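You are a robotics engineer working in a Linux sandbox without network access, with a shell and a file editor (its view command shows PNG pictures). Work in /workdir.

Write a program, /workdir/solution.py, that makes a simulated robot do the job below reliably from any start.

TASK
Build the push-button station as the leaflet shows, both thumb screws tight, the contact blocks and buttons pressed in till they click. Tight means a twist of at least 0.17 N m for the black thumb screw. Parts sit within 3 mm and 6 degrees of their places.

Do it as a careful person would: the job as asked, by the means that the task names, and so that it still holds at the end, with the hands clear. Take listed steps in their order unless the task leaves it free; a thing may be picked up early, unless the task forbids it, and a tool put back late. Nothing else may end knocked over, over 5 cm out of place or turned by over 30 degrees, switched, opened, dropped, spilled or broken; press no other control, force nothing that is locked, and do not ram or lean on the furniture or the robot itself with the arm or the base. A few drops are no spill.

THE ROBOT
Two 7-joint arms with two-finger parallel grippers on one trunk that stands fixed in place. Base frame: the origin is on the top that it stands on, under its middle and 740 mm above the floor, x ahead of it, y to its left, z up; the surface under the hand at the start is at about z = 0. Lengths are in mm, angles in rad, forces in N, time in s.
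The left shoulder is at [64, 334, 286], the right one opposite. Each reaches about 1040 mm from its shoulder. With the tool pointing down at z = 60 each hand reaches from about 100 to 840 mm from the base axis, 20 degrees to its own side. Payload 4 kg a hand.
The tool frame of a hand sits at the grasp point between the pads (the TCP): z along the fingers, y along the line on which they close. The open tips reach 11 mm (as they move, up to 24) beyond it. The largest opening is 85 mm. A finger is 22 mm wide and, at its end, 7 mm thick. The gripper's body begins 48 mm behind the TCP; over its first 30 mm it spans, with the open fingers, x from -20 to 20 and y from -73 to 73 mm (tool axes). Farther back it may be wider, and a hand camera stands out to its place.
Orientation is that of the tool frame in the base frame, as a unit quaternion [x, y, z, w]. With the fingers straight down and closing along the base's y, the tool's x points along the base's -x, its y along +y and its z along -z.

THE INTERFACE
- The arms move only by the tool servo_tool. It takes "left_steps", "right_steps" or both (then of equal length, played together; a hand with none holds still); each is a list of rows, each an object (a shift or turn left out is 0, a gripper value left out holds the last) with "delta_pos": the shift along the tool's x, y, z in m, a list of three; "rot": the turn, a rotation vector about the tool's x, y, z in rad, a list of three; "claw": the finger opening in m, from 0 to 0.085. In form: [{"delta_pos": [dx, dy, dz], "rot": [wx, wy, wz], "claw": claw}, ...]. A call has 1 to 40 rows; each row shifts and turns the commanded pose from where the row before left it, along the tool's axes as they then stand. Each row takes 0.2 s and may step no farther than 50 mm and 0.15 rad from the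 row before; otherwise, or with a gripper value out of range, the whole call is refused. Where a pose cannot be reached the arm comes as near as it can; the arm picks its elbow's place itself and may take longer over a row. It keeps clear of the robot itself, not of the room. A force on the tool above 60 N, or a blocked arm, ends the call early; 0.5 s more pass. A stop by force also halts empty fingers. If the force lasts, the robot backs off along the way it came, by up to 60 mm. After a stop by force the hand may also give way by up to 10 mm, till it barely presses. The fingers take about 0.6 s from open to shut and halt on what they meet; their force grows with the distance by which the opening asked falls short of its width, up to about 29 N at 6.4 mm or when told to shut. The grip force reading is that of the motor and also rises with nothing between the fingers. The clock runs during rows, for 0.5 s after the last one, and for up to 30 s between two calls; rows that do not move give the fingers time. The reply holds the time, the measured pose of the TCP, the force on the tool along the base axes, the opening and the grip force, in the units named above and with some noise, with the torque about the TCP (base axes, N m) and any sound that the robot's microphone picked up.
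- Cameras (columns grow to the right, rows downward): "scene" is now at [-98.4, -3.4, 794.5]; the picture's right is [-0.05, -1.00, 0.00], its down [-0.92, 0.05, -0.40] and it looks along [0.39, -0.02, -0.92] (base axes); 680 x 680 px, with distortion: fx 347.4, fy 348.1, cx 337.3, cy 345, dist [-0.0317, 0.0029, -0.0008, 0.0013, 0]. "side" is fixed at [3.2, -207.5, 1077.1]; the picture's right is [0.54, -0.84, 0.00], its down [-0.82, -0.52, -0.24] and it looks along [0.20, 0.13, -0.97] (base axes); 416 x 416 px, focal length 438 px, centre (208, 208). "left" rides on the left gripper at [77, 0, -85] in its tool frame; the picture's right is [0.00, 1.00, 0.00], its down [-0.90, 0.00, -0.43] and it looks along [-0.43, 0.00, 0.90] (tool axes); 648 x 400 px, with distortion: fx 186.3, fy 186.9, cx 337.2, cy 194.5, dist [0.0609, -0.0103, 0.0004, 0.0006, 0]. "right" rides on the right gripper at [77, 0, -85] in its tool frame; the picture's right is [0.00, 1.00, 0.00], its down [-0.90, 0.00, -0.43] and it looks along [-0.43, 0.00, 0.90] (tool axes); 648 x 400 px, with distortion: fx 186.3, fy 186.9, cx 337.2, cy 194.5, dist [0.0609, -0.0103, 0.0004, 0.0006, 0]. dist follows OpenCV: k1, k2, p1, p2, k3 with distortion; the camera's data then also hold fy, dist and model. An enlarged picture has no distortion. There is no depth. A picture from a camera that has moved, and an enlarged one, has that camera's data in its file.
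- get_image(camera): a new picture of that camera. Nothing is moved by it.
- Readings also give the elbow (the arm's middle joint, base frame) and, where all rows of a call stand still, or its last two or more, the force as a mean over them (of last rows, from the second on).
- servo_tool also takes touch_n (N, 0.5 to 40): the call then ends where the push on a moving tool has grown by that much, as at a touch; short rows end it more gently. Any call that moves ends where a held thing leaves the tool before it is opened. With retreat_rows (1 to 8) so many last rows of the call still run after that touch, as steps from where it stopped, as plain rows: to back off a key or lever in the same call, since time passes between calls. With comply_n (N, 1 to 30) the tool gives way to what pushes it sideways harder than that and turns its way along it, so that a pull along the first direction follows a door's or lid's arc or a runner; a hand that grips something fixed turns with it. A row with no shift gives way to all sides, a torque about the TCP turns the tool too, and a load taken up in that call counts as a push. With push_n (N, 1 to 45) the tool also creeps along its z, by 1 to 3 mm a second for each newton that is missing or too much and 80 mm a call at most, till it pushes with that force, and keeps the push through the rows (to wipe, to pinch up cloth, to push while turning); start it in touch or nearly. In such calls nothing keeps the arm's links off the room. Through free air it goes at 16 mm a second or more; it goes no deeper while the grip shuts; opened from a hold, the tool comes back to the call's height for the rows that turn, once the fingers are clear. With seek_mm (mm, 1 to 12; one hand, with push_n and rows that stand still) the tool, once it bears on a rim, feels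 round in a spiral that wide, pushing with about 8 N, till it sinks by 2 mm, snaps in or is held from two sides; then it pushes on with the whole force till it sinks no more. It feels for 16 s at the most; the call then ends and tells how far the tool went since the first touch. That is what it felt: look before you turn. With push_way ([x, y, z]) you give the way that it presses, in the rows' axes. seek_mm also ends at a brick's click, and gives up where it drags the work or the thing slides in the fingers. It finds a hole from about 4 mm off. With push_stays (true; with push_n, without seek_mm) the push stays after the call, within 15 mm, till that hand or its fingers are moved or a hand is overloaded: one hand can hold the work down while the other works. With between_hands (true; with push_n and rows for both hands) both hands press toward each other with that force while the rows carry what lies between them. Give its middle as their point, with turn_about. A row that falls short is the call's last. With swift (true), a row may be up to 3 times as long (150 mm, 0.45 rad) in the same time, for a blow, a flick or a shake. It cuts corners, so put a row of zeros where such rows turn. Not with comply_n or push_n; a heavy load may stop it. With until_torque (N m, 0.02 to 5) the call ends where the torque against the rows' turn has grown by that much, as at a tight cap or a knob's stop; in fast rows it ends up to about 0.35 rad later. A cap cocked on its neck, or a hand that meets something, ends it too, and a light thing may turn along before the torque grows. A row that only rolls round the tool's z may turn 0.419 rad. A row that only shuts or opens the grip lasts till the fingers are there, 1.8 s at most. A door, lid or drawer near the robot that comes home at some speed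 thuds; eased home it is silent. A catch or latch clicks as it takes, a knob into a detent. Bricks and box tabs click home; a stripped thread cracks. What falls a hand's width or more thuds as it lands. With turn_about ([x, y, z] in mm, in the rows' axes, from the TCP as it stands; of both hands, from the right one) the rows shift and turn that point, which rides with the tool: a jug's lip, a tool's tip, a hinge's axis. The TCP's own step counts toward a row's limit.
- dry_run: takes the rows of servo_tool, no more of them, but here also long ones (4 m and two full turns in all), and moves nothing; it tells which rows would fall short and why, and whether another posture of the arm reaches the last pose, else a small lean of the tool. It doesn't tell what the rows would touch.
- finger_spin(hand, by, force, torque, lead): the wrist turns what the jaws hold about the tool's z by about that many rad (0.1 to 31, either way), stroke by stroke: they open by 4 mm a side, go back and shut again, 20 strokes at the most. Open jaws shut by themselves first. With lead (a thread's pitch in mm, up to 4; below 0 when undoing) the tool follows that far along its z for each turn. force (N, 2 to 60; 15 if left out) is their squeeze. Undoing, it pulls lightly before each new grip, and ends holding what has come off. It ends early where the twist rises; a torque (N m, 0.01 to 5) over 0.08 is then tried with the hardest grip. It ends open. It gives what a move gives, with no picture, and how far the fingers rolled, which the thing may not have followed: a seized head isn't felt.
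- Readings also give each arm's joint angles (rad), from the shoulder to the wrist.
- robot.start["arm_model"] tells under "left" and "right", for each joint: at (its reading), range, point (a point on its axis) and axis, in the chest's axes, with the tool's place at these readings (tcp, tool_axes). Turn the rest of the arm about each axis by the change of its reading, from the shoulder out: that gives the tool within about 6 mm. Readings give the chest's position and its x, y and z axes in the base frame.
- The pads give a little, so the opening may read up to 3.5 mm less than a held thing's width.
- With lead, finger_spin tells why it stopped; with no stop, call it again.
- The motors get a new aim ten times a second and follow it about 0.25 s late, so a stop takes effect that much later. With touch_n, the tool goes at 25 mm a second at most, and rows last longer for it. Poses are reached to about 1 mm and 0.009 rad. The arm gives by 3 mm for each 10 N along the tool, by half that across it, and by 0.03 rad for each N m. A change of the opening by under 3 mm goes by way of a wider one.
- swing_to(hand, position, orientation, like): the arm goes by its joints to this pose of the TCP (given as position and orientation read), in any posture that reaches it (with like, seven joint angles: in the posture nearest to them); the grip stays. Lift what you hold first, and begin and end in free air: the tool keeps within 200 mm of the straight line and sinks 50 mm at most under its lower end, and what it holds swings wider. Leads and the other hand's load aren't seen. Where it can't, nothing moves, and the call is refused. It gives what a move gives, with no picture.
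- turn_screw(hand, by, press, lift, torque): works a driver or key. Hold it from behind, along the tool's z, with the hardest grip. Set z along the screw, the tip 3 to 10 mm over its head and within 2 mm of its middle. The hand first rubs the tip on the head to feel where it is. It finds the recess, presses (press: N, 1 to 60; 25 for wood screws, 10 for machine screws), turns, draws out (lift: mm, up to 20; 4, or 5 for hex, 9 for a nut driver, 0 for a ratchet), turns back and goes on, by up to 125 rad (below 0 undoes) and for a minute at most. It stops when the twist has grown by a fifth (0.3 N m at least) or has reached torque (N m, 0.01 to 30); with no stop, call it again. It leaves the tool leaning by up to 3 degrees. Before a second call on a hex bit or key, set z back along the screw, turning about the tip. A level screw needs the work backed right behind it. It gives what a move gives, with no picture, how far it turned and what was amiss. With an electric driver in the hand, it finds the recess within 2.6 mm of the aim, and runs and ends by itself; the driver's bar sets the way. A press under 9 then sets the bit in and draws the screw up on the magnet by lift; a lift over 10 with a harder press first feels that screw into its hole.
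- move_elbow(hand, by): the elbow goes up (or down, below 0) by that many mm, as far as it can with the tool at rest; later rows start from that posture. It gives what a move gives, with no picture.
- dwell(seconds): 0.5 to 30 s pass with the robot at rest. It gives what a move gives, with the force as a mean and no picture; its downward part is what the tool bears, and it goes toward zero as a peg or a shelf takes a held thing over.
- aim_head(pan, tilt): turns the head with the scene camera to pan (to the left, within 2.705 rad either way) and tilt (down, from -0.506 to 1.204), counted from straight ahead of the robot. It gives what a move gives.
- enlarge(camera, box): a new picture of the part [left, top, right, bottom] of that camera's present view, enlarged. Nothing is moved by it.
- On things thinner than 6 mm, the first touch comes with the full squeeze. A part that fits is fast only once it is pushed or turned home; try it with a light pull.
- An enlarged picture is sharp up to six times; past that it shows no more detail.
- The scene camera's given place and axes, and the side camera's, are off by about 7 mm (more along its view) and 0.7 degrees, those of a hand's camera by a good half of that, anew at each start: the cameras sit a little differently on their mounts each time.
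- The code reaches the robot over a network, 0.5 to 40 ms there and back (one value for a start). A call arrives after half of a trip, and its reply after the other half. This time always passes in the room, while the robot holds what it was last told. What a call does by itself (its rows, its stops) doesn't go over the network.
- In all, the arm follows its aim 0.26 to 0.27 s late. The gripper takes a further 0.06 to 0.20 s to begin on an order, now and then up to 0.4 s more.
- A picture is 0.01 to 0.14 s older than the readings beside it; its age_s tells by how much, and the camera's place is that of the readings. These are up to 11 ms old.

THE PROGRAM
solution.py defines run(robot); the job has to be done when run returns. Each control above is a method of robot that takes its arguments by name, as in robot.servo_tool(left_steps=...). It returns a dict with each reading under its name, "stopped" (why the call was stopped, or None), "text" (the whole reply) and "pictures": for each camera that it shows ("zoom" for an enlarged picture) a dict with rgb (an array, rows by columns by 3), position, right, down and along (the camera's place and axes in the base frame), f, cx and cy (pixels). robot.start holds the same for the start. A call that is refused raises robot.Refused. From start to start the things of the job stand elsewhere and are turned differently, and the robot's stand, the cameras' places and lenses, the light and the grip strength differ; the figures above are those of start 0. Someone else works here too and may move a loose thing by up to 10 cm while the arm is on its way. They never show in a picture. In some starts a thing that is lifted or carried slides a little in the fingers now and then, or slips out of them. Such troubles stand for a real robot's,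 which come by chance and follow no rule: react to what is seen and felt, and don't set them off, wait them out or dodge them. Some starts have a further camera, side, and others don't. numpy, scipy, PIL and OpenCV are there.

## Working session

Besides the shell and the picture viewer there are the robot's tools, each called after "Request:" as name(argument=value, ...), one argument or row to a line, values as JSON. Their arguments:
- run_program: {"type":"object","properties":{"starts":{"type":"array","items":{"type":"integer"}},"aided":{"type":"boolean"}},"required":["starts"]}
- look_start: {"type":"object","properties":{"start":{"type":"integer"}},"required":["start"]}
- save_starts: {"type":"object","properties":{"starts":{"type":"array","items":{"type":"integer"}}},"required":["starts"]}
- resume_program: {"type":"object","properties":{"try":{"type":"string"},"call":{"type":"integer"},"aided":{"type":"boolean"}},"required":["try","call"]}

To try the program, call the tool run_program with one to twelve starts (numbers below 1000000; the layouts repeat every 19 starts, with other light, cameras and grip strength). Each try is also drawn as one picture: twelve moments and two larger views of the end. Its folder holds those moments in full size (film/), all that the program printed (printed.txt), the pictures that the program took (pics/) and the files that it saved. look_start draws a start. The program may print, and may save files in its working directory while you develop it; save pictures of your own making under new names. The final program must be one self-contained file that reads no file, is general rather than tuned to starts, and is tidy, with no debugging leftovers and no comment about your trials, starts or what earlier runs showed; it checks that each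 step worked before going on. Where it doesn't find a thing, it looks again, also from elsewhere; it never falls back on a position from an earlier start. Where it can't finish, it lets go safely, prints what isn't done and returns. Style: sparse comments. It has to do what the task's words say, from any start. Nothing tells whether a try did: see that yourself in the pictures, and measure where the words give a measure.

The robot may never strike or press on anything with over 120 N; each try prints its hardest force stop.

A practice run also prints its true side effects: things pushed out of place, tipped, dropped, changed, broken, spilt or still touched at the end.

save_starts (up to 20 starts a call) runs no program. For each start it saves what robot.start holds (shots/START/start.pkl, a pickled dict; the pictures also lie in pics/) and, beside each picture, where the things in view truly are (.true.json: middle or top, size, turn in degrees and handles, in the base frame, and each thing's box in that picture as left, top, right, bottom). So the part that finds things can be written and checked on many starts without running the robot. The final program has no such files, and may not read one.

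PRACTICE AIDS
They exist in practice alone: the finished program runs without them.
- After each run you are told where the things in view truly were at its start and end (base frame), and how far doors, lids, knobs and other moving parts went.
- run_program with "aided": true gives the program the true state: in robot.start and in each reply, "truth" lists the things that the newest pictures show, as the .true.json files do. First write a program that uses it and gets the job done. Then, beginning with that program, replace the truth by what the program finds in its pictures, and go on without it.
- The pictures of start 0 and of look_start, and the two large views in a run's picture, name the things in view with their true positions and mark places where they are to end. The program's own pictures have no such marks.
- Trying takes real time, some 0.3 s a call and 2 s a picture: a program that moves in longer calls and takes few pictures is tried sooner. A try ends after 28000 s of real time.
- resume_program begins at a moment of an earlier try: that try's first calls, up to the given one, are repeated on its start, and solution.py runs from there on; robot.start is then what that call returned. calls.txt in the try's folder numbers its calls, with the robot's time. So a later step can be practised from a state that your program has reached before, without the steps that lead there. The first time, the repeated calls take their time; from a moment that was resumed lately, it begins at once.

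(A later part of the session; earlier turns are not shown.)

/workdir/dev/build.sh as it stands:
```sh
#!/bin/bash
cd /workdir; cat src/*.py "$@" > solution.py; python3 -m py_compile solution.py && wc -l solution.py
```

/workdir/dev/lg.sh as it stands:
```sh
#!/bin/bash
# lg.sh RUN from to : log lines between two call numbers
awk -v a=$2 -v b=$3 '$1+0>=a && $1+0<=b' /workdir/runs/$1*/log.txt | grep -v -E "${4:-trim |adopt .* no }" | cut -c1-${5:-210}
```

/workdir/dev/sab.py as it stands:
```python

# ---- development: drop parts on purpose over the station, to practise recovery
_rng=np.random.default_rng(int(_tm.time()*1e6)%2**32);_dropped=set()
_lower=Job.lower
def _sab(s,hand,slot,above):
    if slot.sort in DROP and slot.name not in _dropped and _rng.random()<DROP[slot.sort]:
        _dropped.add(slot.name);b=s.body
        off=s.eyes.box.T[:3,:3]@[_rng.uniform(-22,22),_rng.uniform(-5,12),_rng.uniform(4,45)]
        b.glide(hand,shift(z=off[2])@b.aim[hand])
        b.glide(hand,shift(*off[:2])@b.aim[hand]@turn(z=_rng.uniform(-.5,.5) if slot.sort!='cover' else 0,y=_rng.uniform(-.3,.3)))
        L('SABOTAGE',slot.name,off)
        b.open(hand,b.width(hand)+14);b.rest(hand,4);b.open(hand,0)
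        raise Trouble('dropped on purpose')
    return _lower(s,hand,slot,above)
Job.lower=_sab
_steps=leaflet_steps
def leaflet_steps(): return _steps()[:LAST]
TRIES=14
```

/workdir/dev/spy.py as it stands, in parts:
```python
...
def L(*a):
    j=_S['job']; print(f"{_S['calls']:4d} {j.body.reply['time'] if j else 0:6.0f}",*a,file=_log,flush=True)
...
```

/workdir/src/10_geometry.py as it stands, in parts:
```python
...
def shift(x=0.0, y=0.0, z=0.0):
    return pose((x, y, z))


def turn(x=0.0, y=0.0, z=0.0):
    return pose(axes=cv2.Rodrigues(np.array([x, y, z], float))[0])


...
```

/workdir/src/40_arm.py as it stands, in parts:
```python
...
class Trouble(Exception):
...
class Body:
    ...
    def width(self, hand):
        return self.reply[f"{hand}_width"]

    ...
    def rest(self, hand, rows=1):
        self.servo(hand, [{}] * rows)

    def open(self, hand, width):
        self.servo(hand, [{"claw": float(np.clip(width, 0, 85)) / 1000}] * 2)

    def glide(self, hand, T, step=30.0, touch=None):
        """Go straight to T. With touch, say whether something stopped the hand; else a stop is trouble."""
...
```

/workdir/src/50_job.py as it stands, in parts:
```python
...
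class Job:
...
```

```bash
cd /workdir && cat >> dev/sab.py <<'EOF'
_deliver=Job.deliver
def _sab2(s,hand,slot):
    if slot.sort in EARLY and slot.name not in _dropped and _rng.random()<EARLY[slot.sort]:
        _dropped.add(slot.name);b=s.body
        b.glide(hand,shift(*_rng.uniform(-25,25,2),_rng.uniform(0,50))@b.aim[hand]@turn(y=_rng.uniform(-.3,.3)*(slot.sort!='cover')))
        L('SABOTAGE early',slot.name)
        b.open(hand,min(85,b.width(hand)+14));b.rest(hand,4);b.open(hand,0)
        raise Trouble('dropped on purpose, early')
    return _deliver(s,hand,slot)
Job.deliver=_sab2
EOF
cat > dev/x1.py <<'EOF'
DROP={'cover':.8,'screw':.6,'plate':.6,'button':.6};EARLY={'cover':.2,'screw':.2,'plate':.15,'button':.15};LAST=12
EOF
dev/build.sh dev/spy.py dev/x1.py dev/sab.py && python -c "import solution"
```

```text
2510 solution.py
```

Request:
run_program(
  starts=[198,203,204,208,209],
)

```text
start 198: the program ran to its end; ended at 1994 s after 1105 calls; force stops 0; side effects: none; picture: runs/028_start198/film.png
truly, at the start (base frame, mm): station box middle [241.0, 46.0, 25.0], turned 25.0 degrees; station cover middle [381.0, 452.0, 14.0], turned 98.0 degrees; green legend plate middle [312.0, -178.0, 22.0], turned -93.0 degrees; red legend plate middle [309.0, -246.0, 22.0], turned -93.0 degrees; blue legend plate middle [316.0, -110.0, 22.0], turned -93.0 degrees; green contact block middle [270.0, 467.0, 17.0], turned -2.0 degrees; red contact block middle [159.0, 315.0, 17.0], turned -22.0 degrees; green contact block middle [441.0, 115.0, 17.0], turned -111.0 degrees; black thumb screw middle [235.0, 191.0, 26.0], turned 80.0 degrees; black thumb screw middle [296.0, 311.0, 26.0], turned -42.0 degrees; green push button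 middle [399.0, -13.0, 17.0], turned 50.0 degrees; red push button middle [245.0, -373.0, 25.0], turned 173.0 degrees; blue push button middle [178.0, -226.0, 17.0], turned -59.0 degrees; button board middle [366.0, -180.0, 16.0], turned -93.0 degrees; button station leaflet middle [609.0, 63.0, 133.0], turned -90.0 degrees; contact board middle [334.0, 296.0, 13.0], turned -91.0 degrees
truly, at the end (base frame, mm): station box middle [242.0, 47.0, 25.0], turned 26.0 degrees; station cover middle [241.0, 47.0, 53.0], turned 26.0 degrees; green legend plate middle [198.0, 27.0, 63.0], turned 26.0 degrees; red legend plate middle [240.0, 48.0, 63.0], turned 26.0 degrees; blue legend plate middle [284.0, 69.0, 63.0], turned 26.0 degrees; green contact block middle [287.0, 63.0, 25.0], turned 26.0 degrees; red contact block middle [244.0, 42.0, 25.0], turned -154.0 degrees; green contact block middle [201.0, 21.0, 25.0], turned -154.0 degrees; black thumb screw middle [163.0, 9.0, 60.0], turned 34.0 degrees; black thumb screw middle [320.0, 85.0, 60.0], turned 134.0 degrees; green push button middle [208.0, 23.0, 73.0], turned 85.0 degrees; red push button middle [245.0, -373.0, 25.0], turned 173.0 degrees; blue push button middle [178.0, -226.0, 17.0], turned -59.0 degrees
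104 ['right green block'] advance: Trouble("the green block doesn't lie as it did")
264 ['cover'] advance: Trouble('dropped on purpose')
422 ['right screw'] advance: Trouble('dropped on purpose, early')
547 ['left green plate'] advance: Trouble('dropped on purpose')
644 ['middle red plate'] advance: Trouble('dropped on purpose, early')
721 ['right blue plate'] advance: Trouble('dropped on purpose')
823 ['left green button'] advance: Trouble('dropped on purpose')
852 ['left green button'] advance: Trouble('there is no way to take the green button')
872 ['left green button'] advance: Trouble('there is no way to take the green button')
892 ['left green button'] advance: Trouble('there is no way to take the green button')
912 ['left green button'] advance: Trouble('there is no way to take the green button')
932 ['left green button'] advance: Trouble('there is no way to take the green button')
952 ['left green button'] advance: Trouble('there is no way to take the green button')
972 ['left green button'] advance: Trouble('there is no way to take the green button')
992 ['left green button'] advance: Trouble('there is no way to take the green button')
1012 ['left green button'] advance: Trouble('there is no way to take the green button')
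1032 ['left green button'] advance: Trouble('there is no way to take the green button')
1052 ['left green button'] advance: Trouble('there is no way to take the green button')
1072 ['left green button'] advance: Trouble('there is no way to take the green button')
1092 ['left green button'] advance: Trouble('there is no way to take the green button')
Not done: left green button, right blue button, middle red button

start 203: the program ran to its end; ended at 1277 s after 832 calls; force stops 0; side effects: none; picture: runs/028_start203/film.png
truly, at the start (base frame, mm): station box middle [258.0, -5.0, 25.0], turned -87.0 degrees; station cover middle [364.0, 320.0, 17.0], turned -68.0 degrees; green legend plate middle [226.0, -253.0, 22.0], turned -87.0 degrees; red legend plate middle [229.0, -321.0, 22.0], turned -87.0 degrees; blue legend plate middle [222.0, -185.0, 22.0], turned -87.0 degrees; green contact block middle [378.0, 159.0, 22.0], turned 60.0 degrees; red contact block middle [220.0, 229.0, 27.0], turned 103.0 degrees; green contact block middle [359.0, 39.0, 17.0], turned -7.0 degrees; black thumb screw middle [150.0, 69.0, 16.0], turned -27.0 degrees; black thumb screw middle [130.0, 162.0, 16.0], turned -90.0 degrees; green push button middle [168.0, -78.0, 17.0], turned 84.0 degrees; red push button middle [217.0, -376.0, 25.0], turned -93.0 degrees; blue push button middle [276.0, -417.0, 17.0], turned 31.0 degrees; button station leaflet middle [519.0, -116.0, 133.0], turned -86.0 degrees; button board middle [279.0, -250.0, 16.0], turned -87.0 degrees; contact board middle [268.0, 254.0, 13.0], turned -95.0 degrees
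truly, at the end (base frame, mm): station box middle [258.0, -5.0, 25.0], turned -87.0 degrees; station cover middle [258.0, -5.0, 53.0], turned -87.0 degrees; green legend plate middle [226.0, -253.0, 22.0], turned -87.0 degrees; red legend plate middle [229.0, -321.0, 22.0], turned -87.0 degrees; blue legend plate middle [222.0, -185.0, 22.0], turned -87.0 degrees; green contact block middle [256.0, -53.0, 25.0], turned -86.0 degrees; red contact block middle [253.0, -6.0, 25.0], turned 93.0 degrees; green contact block middle [251.0, 42.0, 25.0], turned 93.0 degrees; black thumb screw middle [325.0, 200.0, 26.0], turned -133.0 degrees; black thumb screw middle [253.0, 82.0, 60.0], turned -139.0 degrees; green push button middle [168.0, -78.0, 17.0], turned 84.0 degrees; red push button middle [217.0, -376.0, 25.0], turned -93.0 degrees; blue push button middle [276.0, -417.0, 17.0], turned 31.0 degrees
219 ['cover'] advance: Trouble('dropped on purpose')
316 ['left screw'] advance: Trouble('dropped on purpose')
415 ['right screw'] advance: Trouble('the fingers missed the screw')
441 ['right screw'] advance: Trouble('the fingers missed the screw')
470 ['right screw'] advance: Trouble('the fingers missed the screw')
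Not done: right screw, left green plate, middle red plate, right blue plate, left green button, right blue button, middle red button

start 204: the program ran to its end; ended at 1424 s after 645 calls; force stops 0; side effects: none; picture: runs/028_start204/film.png
truly, at the start (base frame, mm): station box middle [243.0, 41.0, 25.0], turned 80.0 degrees; station cover middle [381.0, 206.0, 17.0], turned -95.0 degrees; green legend plate middle [266.0, -210.0, 22.0], turned -90.0 degrees; red legend plate middle [266.0, -278.0, 22.0], turned -90.0 degrees; blue legend plate middle [266.0, -142.0, 22.0], turned -90.0 degrees; green contact block middle [328.0, 471.0, 17.0], turned 123.0 degrees; red contact block middle [399.0, 373.0, 27.0], turned 38.0 degrees; green contact block middle [171.0, 279.0, 17.0], turned -156.0 degrees; black thumb screw middle [201.0, 338.0, 16.0], turned 0.0 degrees; black thumb screw middle [249.0, 342.0, 26.0], turned -173.0 degrees; green push button middle [195.0, -120.0, 17.0], turned 135.0 degrees; red push button middle [245.0, -367.0, 25.0], turned -46.0 degrees; blue push button middle [182.0, -231.0, 17.0], turned 128.0 degrees; button station leaflet middle [556.0, 96.0, 133.0], turned -93.0 degrees; contact board middle [329.0, 290.0, 13.0], turned -90.0 degrees; button board middle [319.0, -210.0, 16.0], turned -90.0 degrees
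truly, at the end (base frame, mm): station box middle [242.0, 37.0, 25.0], turned 79.0 degrees; station cover middle [242.0, 37.0, 53.0], turned 79.0 degrees; green legend plate middle [266.0, -210.0, 22.0], turned -90.0 degrees; red legend plate middle [266.0, -278.0, 22.0], turned -90.0 degrees; blue legend plate middle [266.0, -142.0, 22.0], turned -90.0 degrees; green contact block middle [237.0, -11.0, 25.0], turned 79.0 degrees; red contact block middle [247.0, 36.0, 25.0], turned 79.0 degrees; green contact block middle [256.0, 84.0, 25.0], turned -101.0 degrees; black thumb screw middle [127.0, 357.0, 16.0], turned -171.0 degrees; black thumb screw middle [225.0, -48.0, 60.0], turned 155.0 degrees; green push button middle [195.0, -120.0, 17.0], turned 135.0 degrees; red push button middle [245.0, -367.0, 25.0], turned -46.0 degrees; blue push button middle [182.0, -231.0, 17.0], turned 128.0 degrees
267 ['left screw'] advance: Trouble('dropped on purpose, early')
360 ['right screw'] advance: Trouble('there is no way to take the screw')
381 ['right screw'] advance: Trouble('there is no way to take the screw')
402 ['right screw'] advance: Trouble('there is no way to take the screw')
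423 ['right screw'] advance: Trouble('there is no way to take the screw')
444 ['right screw'] advance: Trouble('there is no way to take the screw')
465 ['right screw'] advance: Trouble('there is no way to take the screw')
486 ['right screw'] advance: Trouble('there is no way to take the screw')
507 ['right screw'] advance: Trouble('there is no way to take the screw')
528 ['right screw'] advance: Trouble('there is no way to take the screw')
549 ['right screw'] advance: Trouble('there is no way to take the screw')
570 ['right screw'] advance: Trouble('there is no way to take the screw')
591 ['right screw'] advance: Trouble('there is no way to take the screw')
612 ['right screw'] advance: Trouble('there is no way to take the screw')
633 ['right screw'] advance: Trouble('there is no way to take the screw')
Not done: right screw, left green plate, middle red plate, right blue plate, left green button, right blue button, middle red button

start 208: the program ran to its end; ended at 5706 s after 2544 calls; force stops 0; side effects: pb screw on the floor; picture: runs/028_start208/film.png
truly, at the start (base frame, mm): station box middle [291.0, 27.0, 25.0], turned -25.0 degrees; station cover middle [406.0, 312.0, 17.0], turned 82.0 degrees; green legend plate middle [266.0, -260.0, 22.0], turned -90.0 degrees; red legend plate middle [266.0, -328.0, 22.0], turned -90.0 degrees; blue legend plate middle [266.0, -192.0, 22.0], turned -90.0 degrees; green contact block middle [201.0, 206.0, 17.0], turned -8.0 degrees; red contact block middle [165.0, -104.0, 17.0], turned 76.0 degrees; green contact block middle [210.0, 408.0, 17.0], turned -168.0 degrees; black thumb screw middle [153.0, 207.0, 16.0], turned -174.0 degrees; black thumb screw middle [196.0, 314.0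, 16.0], turned -95.0 degrees; green push button middle [417.0, -393.0, 17.0], turned 157.0 degrees; red push button middle [462.0, -233.0, 15.0], turned -100.0 degrees; blue push button middle [412.0, -171.0, 27.0], turned 82.0 degrees; button board middle [319.0, -260.0, 16.0], turned -90.0 degrees; button station leaflet middle [614.0, 12.0, 133.0], turned -92.0 degrees; contact board middle [343.0, 257.0, 13.0], turned -90.0 degrees
truly, at the end (base frame, mm): station box middle [290.0, 27.0, 25.0], turned -25.0 degrees; station cover middle [290.0, 27.0, 53.0], turned -25.0 degrees; green legend plate middle [266.0, -260.0, 22.0], turned -90.0 degrees; red legend plate middle [266.0, -328.0, 22.0], turned -90.0 degrees; blue legend plate middle [266.0, -192.0, 22.0], turned -90.0 degrees; green contact block middle [245.0, 43.0, 25.0], turned -25.0 degrees; red contact block middle [288.0, 23.0, 25.0], turned 155.0 degrees; green contact block middle [332.0, 2.0, 25.0], turned 155.0 degrees; black thumb screw middle [-1201.0, 280.0, -724.0], turned 109.0 degrees; black thumb screw middle [211.0, 64.0, 60.0], turned -124.0 degrees; green push button middle [417.0, -393.0, 17.0], turned 157.0 degrees; red push button middle [462.0, -233.0, 15.0], turned -100.0 degrees; blue push button middle [412.0, -171.0, 27.0], turned 82.0 degrees
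225 ['cover'] advance: Trouble('dropped on purpose')
323 ['left screw'] advance: Trouble('dropped on purpose')
602 ['right screw'] advance: Trouble('no screw can be found')
746 ['right screw'] advance: Trouble('no screw can be found')
890 ['right screw'] advance: Trouble('no screw can be found')
1034 ['right screw'] advance: Trouble('no screw can be found')
1177 ['right screw'] advance: Trouble('no screw can be found')
1320 ['right screw'] advance: Trouble('no screw can be found')
1464 ['right screw'] advance: Trouble('no screw can be found')
1608 ['right screw'] advance: Trouble('no screw can be found')
1751 ['right screw'] advance: Trouble('no screw can be found')
1894 ['right screw'] advance: Trouble('no screw can be found')
2037 ['right screw'] advance: Trouble('no screw can be found')
2181 ['right screw'] advance: Trouble('no screw can be found')
2325 ['right screw'] advance: Trouble('no screw can be found')
2469 ['right screw'] advance: Trouble('no screw can be found')
Not done: right screw, left green plate, middle red plate, right blue plate, left green button, right blue button, middle red button

start 209: the program ran to its end; ended at 2217 s after 1288 calls; force stops 0; side effects: none; picture: runs/028_start209/film.png
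truly, at the start (base frame, mm): station box middle [361.0, -79.0, 25.0], turned 95.0 degrees; station cover middle [156.0, 236.0, 7.0], turned -95.0 degrees; green legend plate middle [254.0, -321.0, 22.0], turned -89.0 degrees; red legend plate middle [255.0, -389.0, 22.0], turned -89.0 degrees; blue legend plate middle [253.0, -253.0, 22.0], turned -89.0 degrees; green contact block middle [220.0, 126.0, 27.0], turned -165.0 degrees; red contact block middle [197.0, -100.0, 17.0], turned 75.0 degrees; green contact block middle [437.0, 70.0, 17.0], turned -1.0 degrees; black thumb screw middle [222.0, 313.0, 26.0], turned 139.0 degrees; black thumb screw middle [233.0, 75.0, 16.0], turned 99.0 degrees; green push button middle [150.0, -216.0, 17.0], turned -134.0 degrees; red push button middle [400.0, -421.0, 35.0], turned -84.0 degrees; blue push button middle [314.0, -373.0, 27.0], turned -135.0 degrees; button station leaflet middle [584.0, 15.0, 133.0], turned -84.0 degrees; button board middle [307.0, -320.0, 16.0], turned -89.0 degrees; contact board middle [319.0, 200.0, 13.0], turned -90.0 degrees
truly, at the end (base frame, mm): station box middle [361.0, -81.0, 25.0], turned 95.0 degrees; station cover middle [361.0, -80.0, 53.0], turned 95.0 degrees; green legend plate middle [363.0, -128.0, 63.0], turned 95.0 degrees; red legend plate middle [359.0, -80.0, 63.0], turned 95.0 degrees; blue legend plate middle [355.0, -32.0, 63.0], turned 95.0 degrees; green contact block middle [362.0, -32.0, 25.0], turned 95.0 degrees; red contact block middle [366.0, -80.0, 25.0], turned 95.0 degrees; green contact block middle [370.0, -128.0, 25.0], turned -85.0 degrees; black thumb screw middle [368.0, -167.0, 60.0], turned 105.0 degrees; black thumb screw middle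 [354.0, 6.0, 60.0], turned 91.0 degrees; green push button middle [371.0, -120.0, 73.0], turned -109.0 degrees; red push button middle [400.0, -421.0, 35.0], turned -84.0 degrees; blue push button middle [314.0, -373.0, 27.0], turned -135.0 degrees
159 ['middle red block'] advance: Trouble('the red block has left the fingers')
228 ['cover'] advance: Trouble('the cover sits strangely in the fingers')
268 ['cover'] advance: Trouble('the right arm was stopped: stopped (right hand): the held thing left the tool; the commanded pose is now the measured one')
295 ['cover'] advance: Trouble('the cover sits strangely in the fingers')
297 [] recover: Trouble('there is no place to put the cover down')
342 ['cover'] advance: Trouble('dropped on purpose')
439 ['left screw'] advance: Trouble('dropped on purpose')
634 ['left green plate'] advance: Trouble('the left arm was stopped: stopped (left hand): the held thing left the tool; the commanded pose is now the measured one')
680 ['left green plate'] advance: Trouble('dropped on purpose')
777 ['middle red plate'] advance: Trouble('dropped on purpose, early')
850 ['right blue plate'] advance: Trouble('the left arm was stopped: stopped (left hand): the held thing left the tool; the commanded pose is now the measured one')
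894 ['right blue plate'] advance: Trouble('dropped on purpose')
992 ['left green button'] advance: Trouble('dropped on purpose')
1023 ['left green button'] advance: Trouble('there is no way to take the green button')
1044 ['left green button'] advance: Trouble('there is no way to take the green button')
1065 ['left green button'] advance: Trouble('there is no way to take the green button')
1086 ['left green button'] advance: Trouble('there is no way to take the green button')
1107 ['left green button'] advance: Trouble('there is no way to take the green button')
1128 ['left green button'] advance: Trouble('there is no way to take the green button')
1149 ['left green button'] advance: Trouble('there is no way to take the green button')
1170 ['left green button'] advance: Trouble('there is no way to take the green button')
1191 ['left green button'] advance: Trouble('there is no way to take the green button')
1212 ['left green button'] advance: Trouble('there is no way to take the green button')
1233 ['left green button'] advance: Trouble('there is no way to take the green button')
1254 ['left green button'] advance: Trouble('there is no way to take the green button')
1275 ['left green button'] advance: Trouble('there is no way to take the green button')
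Not done: left green button, right blue button, middle red button
```

```bash
cd /workdir && grep "peak" runs/028_start208/log.txt | tail -1;  grep "peak" runs/028_start209/log.txt | tail -1; dev/lg.sh 028_start198 820 875 "" 170; dev/lg.sh 028_start209 990 1025 "" 170
```

```text
 533   1030 == end left screw part True done True real 892 cpu 149 peak 694 MB
 961   1656 == end right blue plate part True done True real 1532 cpu 220 peak 742 MB
 820   1488 SABOTAGE left green button [-0.8  4.  33.7]
 823   1492 TROUBLE dropped on purpose [0.1, 0.0]
 823   1492 == recover
 825   1494 == hunt 
 827   1499 scan scene v214 [320.   0.   0.] gone [] missing ['green button']
 828   1499 scan scene v215 [320. 330.   0.] gone [] missing ['green button']
 829   1499 scan scene v216 [ 320. -330.    0.] gone [] missing ['green button']
 838   1507 search_station green button v223 ['green button [319.1  84.5  60. ] t180 s0.80 c368 sc511']
 838   1507 == review
 841   1513 station v224 wide True [-0.15 -0.    0.1 ] [0.99, 0.79] [0.99, 0.79]
 842   1513 seat v225 green plate s0.83 [-47.8   1.8  57.9] t0.9 y0.1
 843   1513 seat v226 red plate s0.83 [-0.2  2.2 58.3] t0.4 y-0.1
 844   1513 seat v227 blue plate s0.86 [48.1  1.8 58.5] t1.2 y-0.0
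 844   1513 == begin left green button try 2
 844   1513 == examine 
 847   1517 scan left v228 [319.1  84.5  60. ] gone [] missing []
 848   1517 refresh v229 True green button [320.7  85.6  57.1] t180 s0.88 c460 sc660 moved [ 1.7  1.1 -2.9] t180 n1
 851   1529 scan left v230 [320.7  85.6  57.1] gone [] missing []
 852   1529 refresh v231 True green button [315.6  83.7  51.7] t180 s0.75 c234 sc300 moved [-5.2 -1.8 -5.4] t180 n1
 852   1529 PLAN None 4.7s
 852   1529 TROUBLE there is no way to take the green button [0.1, 0.0]
 852   1529 == recover
 854   1536 == hunt 
 856   1540 scan scene v232 [320.   0.   0.] gone [] missing []
 857   1540 scan scene v233 [320. 330.   0.] gone [] missing []
 858   1540 scan scene v234 [ 320. -330.    0.] gone [] missing []
 858   1540 == review
 861   1549 station v235 wide True [ 0.44 -0.11 -0.09] [0.99, 0.82] [0.99, 0.81]
 862   1549 seat v236 green plate s0.83 [-47.9   2.   58.1] t0.3 y0.3
 863   1549 seat v237 red plate s0.83 [-0.3  2.2 58.4] t0.4 y0.0
 864   1549 seat v238 blue plate s0.86 [48.1  1.8 58.5] t1.3 y-0.0
 864   1549 == begin left green button try 3
 864   1549 == examine 
 867   1554 scan left v239 [315.6  83.7  51.7] gone [] missing []
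 868   1554 refresh v240 True green button [315.6  83.7  51.7] t180 s0.75 c234 sc300 moved [0. 0. 0.] t180 n1
 871   1565 scan left v241 [315.6  83.7  51.7] gone [] missing []
 872   1565 refresh v242 True green button [315.6  83.7  51.7] t180 s0.75 c234 sc300 moved [0. 0. 0.] t180 n1
 872   1565 PLAN None 4.5s
 872   1565 TROUBLE there is no way to take the green button [0.1, 0.0]
 872   1565 == recover
 874   1571 == hunt 
 992   1698 TROUBLE dropped on purpose [0.0, 23.8]
 992   1698 == recover
 994   1699 == hunt 
 996   1705 scan scene v289 [320.   0.   0.] gone [] missing ['green button']
 998   1705 scan scene v290 [320. 330.   0.] gone [] missing ['green button']
 999   1705 scan scene v292 [ 320. -330.    0.] gone [] missing ['green button']
1008   1714 search_station green button v299 ['green button [353.7   7.2  58.2] t180 s0.87 c461 sc651']
1008   1714 == review
1011   1719 station v300 wide True [ 0.48  0.09 -0.03] [1.0, 0.85] [1.0, 0.85]
1012   1719 seat v301 green plate s0.69 [-47.9   2.3  57.9] t0.7 y-0.4
1013   1719 seat v302 red plate s0.86 [ 0.4  2.3 58.6] t0.3 y-0.2
1014   1719 seat v303 blue plate s0.96 [48.3  2.4 58.4] t0.5 y-0.2
1014   1719 == begin left green button try 2
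1014   1719 == examine 
1017   1725 scan left v304 [353.7   7.2  58.2] gone [] missing []
1018   1725 refresh v305 True green button [353.7   7.2  58.2] t180 s0.87 c461 sc651 moved [0. 0. 0.] t180 n0
1022   1734 scan right v306 [353.7   7.2  58.2] gone [] missing []
1023   1734 refresh v307 True green button [355.1   1.   58.3] t162 s0.65 c230 sc369 moved [ 1.4 -6.2  0.2] t162 n1
1023   1734 PLAN None 8.5s
1023   1734 TROUBLE there is no way to take the green button [0.0, 23.8]
1023   1734 == recover
1025   1743 == hunt 
```

```bash
cd /workdir; ls; wc -l src/*.py; ls dev; cat dev/build.sh
```

```text
__pycache__
dev
log.txt
pics
runs
shots
solution.py
src
src_bak1
src_bak2
start0
v
    81 src/10_geometry.py
   279 src/20_shapes.py
   376 src/30_vision.py
   433 src/40_arm.py
   351 src/42_plans.py
   347 src/45_eyes.py
   482 src/50_job.py
  2349 total
ba0.py
base0.py
brd.py
brd2.py
build.sh
cal.pkl
cal1.py
cal2.py
chk.py
col.pkl
col1.py
collect.py
dbg1.py
dbg2.py
dims.py
fit1.py
flip.py
grid.py
inh.py
kin0.py
leaf.py
leaflets.pkl
lg.sh
lib.py
m1.py
man1.py
mem.py
mock.py
mont.py
out.png
out1.png
prof.py
rec1.py
room.py
sab.py
side.py
side2.py
spy.py
st.py
stats.py
stop3.py
sur1.py
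t1.py
t10.py
t11.py
t12.py
t13.py
t2.py
t3.py
t4.py
t5.py
t5b.py
t6.py
t7.py
t8.py
t9.py
tile.py
top.py
truth.py
truths.py
vw.py
x1.py
#!/bin/bash
cd /workdir; cat src/*.py "$@" > solution.py; python3 -m py_compile solution.py && wc -l solution.py
```

```bash
cd /workdir; cat src/50_job.py
```

```text
# ---------------------------------------------------------------- the job

PLACES = ("left", "middle", "right")
PITCH = 0.8
# The twist asked for in each go at a screw, in N m: less in the last ones, should the fingers keep slipping.
TWISTS = (0.26,) * 6 + (0.22, 0.22, 0.2, 0.2)
TRIES = 20
# Spots from which to look for a part that the head's camera doesn't show: behind the shoulders first.
HAUNTS = [(190, 430), (190, -430), (400, 400), (400, -400), (450, 0), (180, 0), (320, 200), (320, -200), (320, 620), (560, 350), (560, -350)]


class Slot:
    """A part's place in the station. Above it, the part meets its opening at the height rim and is in it below entry."""

    def __init__(self, kind, place, position, rim, entry, force):
        self.kind, self.sort, self.name = kind, kind.split()[-1], f"{place} {kind}".strip()
        self.T, self.rim, self.entry, self.force = shift(*position), rim, entry, force
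        self.part, self.done, self.tries = None, False, 0


def leaflet_steps():
    top = BOX_TOP - COVER_LIP + COVER_TOP
    blocks = [Slot(f"{colour} block", place, (x, SEAT_Y, BOX_FLOOR), 5.5, 4, 20)
              for colour, place, x in zip(("green", "red", "green"), PLACES, SEATS)]
    buttons = [Slot(f"{colour} button", place, (x, SEAT_Y, top + PLATE_TOP - STEM), STEM, 12, 20)
               for colour, place, x in zip(COLOURS, PLACES, SEATS)]
    return [blocks[0], blocks[2], blocks[1],
            Slot("cover", "", (0, 0, BOX_TOP - COVER_LIP), COVER_LIP, 1.5, 8),
            *(Slot("screw", place, (x, 0, 48.6), top - 48.6, 4, 4) for place, x in (("left", -SCREW_X), ("right", SCREW_X))),
            *(Slot(f"{colour} plate", place, (x, SEAT_Y - PLATE_HOLE, top), 2.0, 1.2, 4)
              for colour, place, x in zip(COLOURS, PLACES, SEATS)),
            buttons[0], buttons[2], buttons[1]]


class Job:
    def __init__(self, robot):
        self.body = Body(robot)
        self.room, self.eyes, self.slots = self.body.room, Eyes(self.body), leaflet_steps()
        self.ready = False

    def goal(self, slot):
        covers = [] if slot.sort in ("block", "cover") else self.eyes.fitted("cover")
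        return (covers[0].T @ shift(z=COVER_LIP - BOX_TOP) if covers else self.eyes.box.T) @ slot.T

    def height(self, hand, slot):
        """How far the held part is above its place."""
        return self.body.carried(hand).T[2, 3] - slot.T[2, 3]

    # Getting ready

    def prepare(self):
        body, eyes = self.body, self.eyes
        for hand in HANDS:
            if np.abs(body.joints(hand) - body.parked(hand)).max() > 0.3:
                body.glide(hand, shift(-40, 0, max(400 - body.aim[hand][2, 3], 20)) @ body.aim[hand])
        for hand in HANDS:
            body.swing(hand, body.parked(hand))
        body.note(body.robot.aim_head(pan=0.0, tilt=1.17))
        eyes.box.T = eyes.furnish().T
        for hand in HANDS:
            views = []
            for i, (x, y, distance) in enumerate(((-60, 0, 150), (0, 40, 110), (60, 0, 150), (0, -40, 110))):
                self.look_at(apply(eyes.box.T, [x, y, BOX_TOP]), [hand], distance, yaw_of(eyes.box.T) + i * np.pi / 2)
                views.append(eyes.view(hand, eyes.box.corners, 25))
            eyes.calibrate(hand, views)
        self.stand_clear()
        eyes.calibrate_scene()
        eyes.furnish()
        self.hunt(list(PARTS), 2)
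        self.ready = True

    def look_at(self, spot, *options):
        for _ in range(4):
            reach = Planner(self.body).lookout(spot, *options)
            if reach and self.body.bring(reach):
                self.body.rest(reach.hand)
                return reach.hand
        raise Trouble("there is no room to look")

    def stand_clear(self):
        for hand in HANDS:
            self.body.park(hand)

    def hunt(self, kinds, haunts=len(HAUNTS)):
        """Look over the table, and with the hands' cameras in its corners while any of these kinds is missing."""
        self.stand_clear()
        self.eyes.survey()
        for kind in set(kinds) & set(self.eyes.missing()) if self.ready else ():
            self.eyes.search_station(self.look_at(apply(self.eyes.box.T, [0, 0, BOX_TOP]), HANDS, 130), kind)
        for x, y in HAUNTS[:haunts]:
            if set(kinds) & set(self.eyes.missing()) and Planner(self.body).lookout(np.array([x, y, 0.0]), HANDS, 190):
                self.eyes.scan(self.look_at(np.array([x, y, 0.0]), HANDS, 190), np.array([x, y, 0.0]), 170)

    # Taking and leaving

    def examine(self, thing):
        """Look at a part from two opposite sides, along the box."""
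        for heading in yaw_of(self.eyes.box.T) + np.array([0, np.pi]):
            if thing in self.room.things:
                self.eyes.study(self.look_at(thing.middle, HANDS, 100, heading), thing)

    def approach(self, slot):
        """Bring a hand over a part, and look and plan by turns till the plan stands. What lies on the station comes first."""
        body, studied, examined = self.body, [], []
        for looks in range(12):
            if slot.kind in self.eyes.missing() and not (looks and self.eyes.loose(slot.kind)):
                self.hunt([slot.kind])
            parts = self.room.strays()[:1] or self.eyes.loose(slot.kind)
            if not parts:
                raise Trouble(f"no {slot.kind} can be found")
            unsure = self.room.strays() and len(parts[0].sightings) < 2 and parts[0] not in examined
            plan = not unsure and plan_for(body, parts, self.goal(slot) if parts[0].kind == slot.kind else None)
            if not plan:
                if parts[0] in examined:
                    break
                examined.append(parts[0])
                self.examine(parts[0])
                continue
            length, angle = apart(body.aim[plan.reach.hand], plan.reach.hover)
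            if studied[-1:] != [plan.thing] or length > 25 or angle > 0.3:
                if not body.bring(plan.reach):
                    continue
                body.open(plan.reach.hand, max(plan.reach.opening, 60) if self.roomy(plan.reach) else plan.reach.opening)
                if studied.count(plan.thing) < 3:
                    studied.append(plan.thing)
                    self.eyes.study(plan.reach.hand, plan.thing)
                    continue
            if body.can_reach(plan.reach):
                return plan
        self.room.barred.clear()
        raise Trouble(f"there is no way to take the {slot.kind}")

    def roomy(self, reach):
        return min(self.room.hand_room(self.room.cloud(), reach.hover, 60)) > 8

    def take(self, plan):
        body, hand, thing, grasp = self.body, plan.reach.hand, plan.thing, plan.grasp
        body.glide(hand, plan.reach.hover)
        if abs(body.width(hand) - plan.reach.opening) > 1:
            body.open(hand, plan.reach.opening)
        body.glide(hand, plan.reach.T @ shift(z=-42))
        if not self.eyes.confirm(hand, thing):
            raise Trouble(f"the {thing.kind} doesn't lie as it did")
        T = thing.T @ grasp.T
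        self.grip(hand, thing, grasp, plan.reach.opening)
        body.glide(hand, shift(z=12) @ T, step=4)
        body.glide(hand, shift(z=70) @ T)
        self.inspect_grip(hand)

    def grip(self, hand, thing, grasp, opening):
        body, T = self.body, thing.T @ grasp.T
        body.glide(hand, T @ shift(z=-38))
        body.trim(hand, T @ shift(z=-38), 0.8)
        if body.glide(hand, T @ shift(z=-1), touch=4) and apart(body.tool(hand), T)[0] > 3.5:
            raise Trouble(f"the fingers met something before the {thing.kind}")
        body.trim(hand, T, 0.45)
        body.open(hand, 0)
        if not grasp.least < body.width(hand) < grasp.width + 2.5:
            body.open(hand, opening)
            raise Trouble(f"the fingers missed the {thing.kind}")
        # The shutting fingers centre the part and square it up.
        grip = inv(body.tool(hand)) @ thing.T
        pinch = apply(grip @ grasp.T, [0, 0, tip_length(grasp.width) - 4])
        closing = (grip @ grasp.T)[:3, 1]
        grip = shift(pinch[0], 0, pinch[2]) @ turn(*np.cross(closing, [0, 1, 0])) @ shift(*-pinch) @ grip
        body.load[hand], thing.held, thing.sightings = Load(thing, grasp, grip), True, []

    def drag(self, plan):
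        body, hand, T = self.body, plan.reach.hand, plan.reach.T
        body.glide(hand, plan.reach.hover)
        body.open(hand, 0)
        body.glide(hand, shift(z=25) @ T)
        body.trim(hand, shift(z=25) @ T, 0.8)
        if body.glide(hand, shift(z=-6) @ T, touch=3):
            body.press(hand, 6)
            body.push(hand, 6, 30, plan.move)
            body.ease(hand)
            plan.thing.T = between(np.eye(4), plan.move, 0.6) @ plan.thing.T
        plan.thing.sightings = []
        self.back_off(hand)
        self.eyes.station(hand)

    def hand_over(self, hand):
        """Pass an upturned part to the other hand; return the hand that then holds it."""
        body, taker = self.body, other(hand)
        for _ in range(5):
            thing, grasp, grip = body.load[hand]
            exchange = Planner(body, thing).exchange(hand, grasp, grip)
            if not exchange:
                break
            if not body.bring(exchange.giver):
                continue
            body.open(taker, exchange.taker.opening)
            body.carried(hand).held = False
            try:
                arrived = body.bring(exchange.taker, alone=False)
            finally:
                thing.held = True
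            if arrived and body.can_reach(exchange.taker, 0):
                self.inspect_grip(hand)
                try:
                    self.grip(taker, body.carried(hand), exchange.grasp, exchange.taker.opening)
                except Trouble:
                    self.back_off(taker)
                    raise
                body.open(hand, grasp.width + 8)
                body.load[hand] = None
                self.back_off(hand)
                self.inspect_grip(taker)
                return taker
        raise Trouble(f"there is no way to turn the {thing.kind} over")

    def holds(self, hand):
        load = self.body.load[hand]
        return bool(load) and self.body.width(hand) > 0.3 * load.grasp.width

    def inspect_grip(self, hand):
        if not self.holds(hand):
            raise Trouble(f"the {self.body.load[hand].thing.kind} has left the fingers")
        if not self.eyes.in_hand(hand):
            raise Trouble(f"the {self.body.load[hand].thing.kind} sits strangely in the fingers")

    def let_go(self, hand, opening):
        body = self.body
        body.ease(hand)
        thing = body.carried(hand)
        body.open(hand, opening)
        body.load[hand], thing.held = None, False
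        self.back_off(hand)

    def back_off(self, hand):
        start = self.body.aim[hand]
        self.body.glide(hand, start @ shift(z=-15), step=5)
        self.body.glide(hand, start @ shift(z=-HOVER))

    def lay_aside(self, hand):
        body = self.body
        for _ in range(6):
            thing, grasp, grip = body.load[hand]
            reach = Planner(body, thing).siding(hand, grasp, grip)
            if not reach:
                break
            if not body.bring(reach):
                continue
            body.rest(hand)
            body.carried(hand)
            self.eyes.scan(hand, reach.T[:3, 3], 125)
            if Planner(body, thing).vacant(reach, grasp, grip) and body.can_reach(reach):
                body.glide(hand, shift(z=15) @ reach.T)
                body.glide(hand, shift(z=-6) @ reach.T, step=2, touch=2)
                self.let_go(hand, reach.opening)
                thing.shifted = True
                return self.eyes.study(hand, thing)
        raise Trouble(f"there is no place to put the {thing.kind} down")

    # Fitting

    def deliver(self, hand, slot):
        """Put the held part in its place. Say whether it is there; if not, it is still held."""
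        body, clear = self.body, (62 if slot.sort in ("block", "cover") else 80) - slot.T[2, 3]
        for _ in range(5):
            thing, grasp, grip = body.load[hand]
            planner, goal = Planner(body, thing), self.goal(slot)
            reach = planner.berth(hand, grasp, grip, goal) or planner.berth(hand, grasp, grip, goal := shift(z=1.5) @ goal)
            if not reach:
                return False
            spin = inv(goal) @ reach.T @ grip

            def above(height):
                return shift(z=height) @ self.goal(slot) @ spin @ inv(body.load[hand].grip)

            if not (body.bring(reach) and body.can_reach(reach)):
                continue
            body.glide(hand, above(clear))
            self.inspect_grip(hand)
            self.sight(hand, slot)
            if apart(above(0), reach.T)[0] > 3.5 or apart(above(0), reach.T)[1] > 0.1:
                body.glide(hand, shift(z=30) @ body.aim[hand])
                continue
            body.glide(hand, above(clear))
            if self.lower(hand, slot, above):
                slot.part, thing.fitted = thing, True
                self.finish(hand, slot, reach)
                return True
            body.ease(hand)
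            body.glide(hand, shift(z=8) @ body.aim[hand], step=3)
            body.glide(hand, reach.hover)
            self.inspect_grip(hand)
        return False

    def sight(self, hand, slot):
        """See exactly where a part's place is. The cover hides too much for a close view."""
        if not (slot.sort != "cover" and self.eyes.station(hand, self.goal(slot)[:3, 3]) or self.eyes.station(hand)):
            raise Trouble("the box doesn't stand as it did")

    def lower(self, hand, slot, above):
        """Feel the held part into its opening; say whether it went in."""
        def entered():
            return "snap" in body.sounds or self.height(hand, slot) < slot.entry

        body = self.body
        body.sounds = ""
        body.trim(hand, body.aim[hand], 0.8)
        if body.glide(hand, above(slot.rim + 3), touch=4) and self.height(hand, slot) > slot.rim + 4.5:
            return False
        body.trim(hand, above(slot.rim + 3))
        body.press(hand, min(slot.force, 8), 7 + int(slot.rim / 2))
        if not entered() and slot.sort == "block":
            body.push(hand, 15, 5)
        if not entered():
            body.push(hand, max(slot.force, 8), 10, seek_mm=3)
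        if not self.holds(hand):
            raise Trouble(f"the {slot.kind} has left the fingers")
        return entered()

    def finish(self, hand, slot, reach):
        """With the part in its place and still held: fasten it if this grasp will do, let go, and look."""
        body, thing = self.body, slot.part
        if slot.sort in ("block", "button"):
            if "snap" not in body.sounds:
                body.press(hand, slot.force)
            slot.done = "snap" in body.sounds
        elif slot.sort == "screw":
            if lean_of(body.aim[hand]) < 0.06 and Planner(body, thing).sweep(body.aim[hand], 36) > 5:
                body.load[hand], thing.held, thing.T = None, False, self.goal(slot)
                self.tighten(hand, slot)
        else:
            slot.done = True
        if body.load[hand]:
            self.let_go(hand, reach.opening)
        else:
            self.back_off(hand)
        self.eyes.station(hand, without=thing)
        self.check(hand, slot)

    def tighten(self, hand, slot):
        """Turn the screw till the twist has been reached twice, setting the hand back on its axis between the goes."""
        body, turned, stops = self.body, 0, 0
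        for torque in TWISTS:
            stopped = body.note(body.robot.finger_spin(hand=hand, by=12.0, force=20.0, torque=torque, lead=PITCH))
            body.aim[hand], turned = body.tool(hand), turned + body.reply["fingers rolled"]
            stops += "torque asked" in (stopped or "")
            if stops == 2:
                slot.done = True
                return
            tips = max(21 - turned * PITCH / (2 * np.pi), 17.5)
            T = levelled(body.tool(hand) @ DOWN) @ DOWN
            T[:3, 3] = apply(self.goal(slot), [0, 0, tips + tip_length(22.5)])
            body.glide(hand, T, step=2)
            body.trim(hand, T, 0.5)

    def check(self, hand, slot):
        """Look whether the part sits in its place; if not, it counts as loose again."""
        thing, goal = slot.part, self.goal(slot)
        if slot.sort == "screw":
            thing.T = goal @ shift(z=-4.6 * slot.done)
        T = self.eyes.seat(hand, thing)
        if T is not None:
            thing.T, off = T, inv(goal) @ T
            if slot.sort in ("block", "button", "screw") or np.linalg.norm(off[:3, 3]) < 1.6 and tilt_of(off) < 0.045:
                return
        slot.part, slot.done, thing.fitted = None, False, False

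    def fasten(self, slot):
        """Press a part home with the fingertips, or take a screw from straight above and tighten it."""
        body, thing, screw = self.body, slot.part, slot.sort == "screw"
        top = 21.5 if screw else thing.shape.corners[:, 2].max()
        planner = Planner(body, thing)
        reach = planner.overhead(top, 22.5 if screw else 0)
        if not reach:
            raise Trouble(f"the {slot.name} can't be reached from above")
        hand, offset = reach.hand, inv(self.goal(slot)) @ reach.T
        offset[:2, 3] = 0
        if not (body.bring(reach) and body.can_reach(reach)):
            return
        body.open(hand, 40 if screw else 0)
        self.sight(hand, slot)
        T = self.goal(slot) @ offset
        body.glide(hand, shift(z=25) @ T)
        body.glide(hand, shift(z=0 if screw else 4) @ T, touch=4)
        body.trim(hand, body.aim[hand])
        if screw:
            self.tighten(hand, slot)
        else:
            body.sounds = ""
            for force in (12, 25, 38):
                if "snap" not in body.sounds:
                    body.press(hand, force)
            slot.done = "snap" in body.sounds
            body.ease(hand)
            thing.T = shift(z=body.tool(hand)[2, 3] - T[2, 3]) @ thing.T
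        self.back_off(hand)
        self.eyes.station(hand)
        self.check(hand, slot)

    # Putting things right

    def free_hands(self):
        body = self.body
        for hand in HANDS:
            body.rest(hand)
            body.ease(hand)
            body.aim[hand], load = body.tool(hand), body.load[hand]
            if load and load.thing.fitted:
                self.let_go(hand, body.width(hand) + 6)
            elif load and self.holds(hand):
                body.glide(hand, shift(z=max(0, 135 - body.aim[hand][2, 3])) @ body.aim[hand], step=10)
                self.lay_aside(hand)
            else:
                if load:
                    self.room.things.remove(load.thing)
                    body.load[hand] = None
                if body.aim[hand][2, 3] < 120:
                    self.back_off(hand)

    def review(self):
        """See that the box stands where it did, and that the parts which only lie in their places are still there."""
        for again in (False, True):
            if again:
                self.stand_clear()
                self.eyes.find_station()
            hand = self.look_at(apply(self.eyes.box.T, [0, 0, BOX_TOP]), HANDS, 110)
            if self.eyes.station(hand):
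                break
        held = {slot.kind.replace("button", "plate").replace("screw", "cover")
                for slot in self.slots if slot.part and slot.sort in ("button", "screw")}
        for slot in self.slots:
            if slot.part and (not slot.done or slot.sort in ("cover", "plate") and slot.kind not in held):
                self.check(hand, slot)

    def recover(self):
        self.free_hands()
        if self.ready:
            self.hunt(list(PARTS))
            self.review()

    def put_down(self):
        """As a last resort, lower what is held till it rests on something, and let go."""
        for hand in HANDS:
            if self.holds(hand):
                self.body.glide(hand, shift(z=-self.body.carried(hand).corners[:, 2].min() - 3) @ self.body.aim[hand], touch=2)
                self.let_go(hand, self.body.width(hand) + 10)

    def attempt(self, step, *arguments):
        try:
            step(*arguments)
        except Exception as trouble:
            print(f"Trouble: {trouble}")
            return False
        return True

    def advance(self, slot):
        if not self.ready:
            return self.prepare()
        if slot.part:
            return self.fasten(slot)
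        plan = self.approach(slot)
        if plan.purpose == "drag":
            return self.drag(plan)
        self.take(plan)
        hand = self.hand_over(plan.reach.hand) if plan.purpose == "pass" else plan.reach.hand
        if plan.purpose == "aside" or not self.deliver(hand, slot):
            self.lay_aside(hand)

    def undone(self):
        return [slot for slot in self.slots if not slot.done]

    def work(self):
        while self.undone() and self.undone()[0].tries < TRIES and not any(self.body.load.values()):
            slot = self.undone()[0]
            slot.tries += 1
            if not self.attempt(self.advance, slot) and not self.attempt(self.recover):
                self.attempt(self.put_down)
                self.attempt(self.recover)
        self.attempt(self.put_down)
        self.attempt(self.stand_clear)


def run(robot):
    job = Job(robot)
    job.work()
    print("Not done: " + ", ".join(slot.name for slot in job.undone()) if job.undone() else "The station is built.")
```

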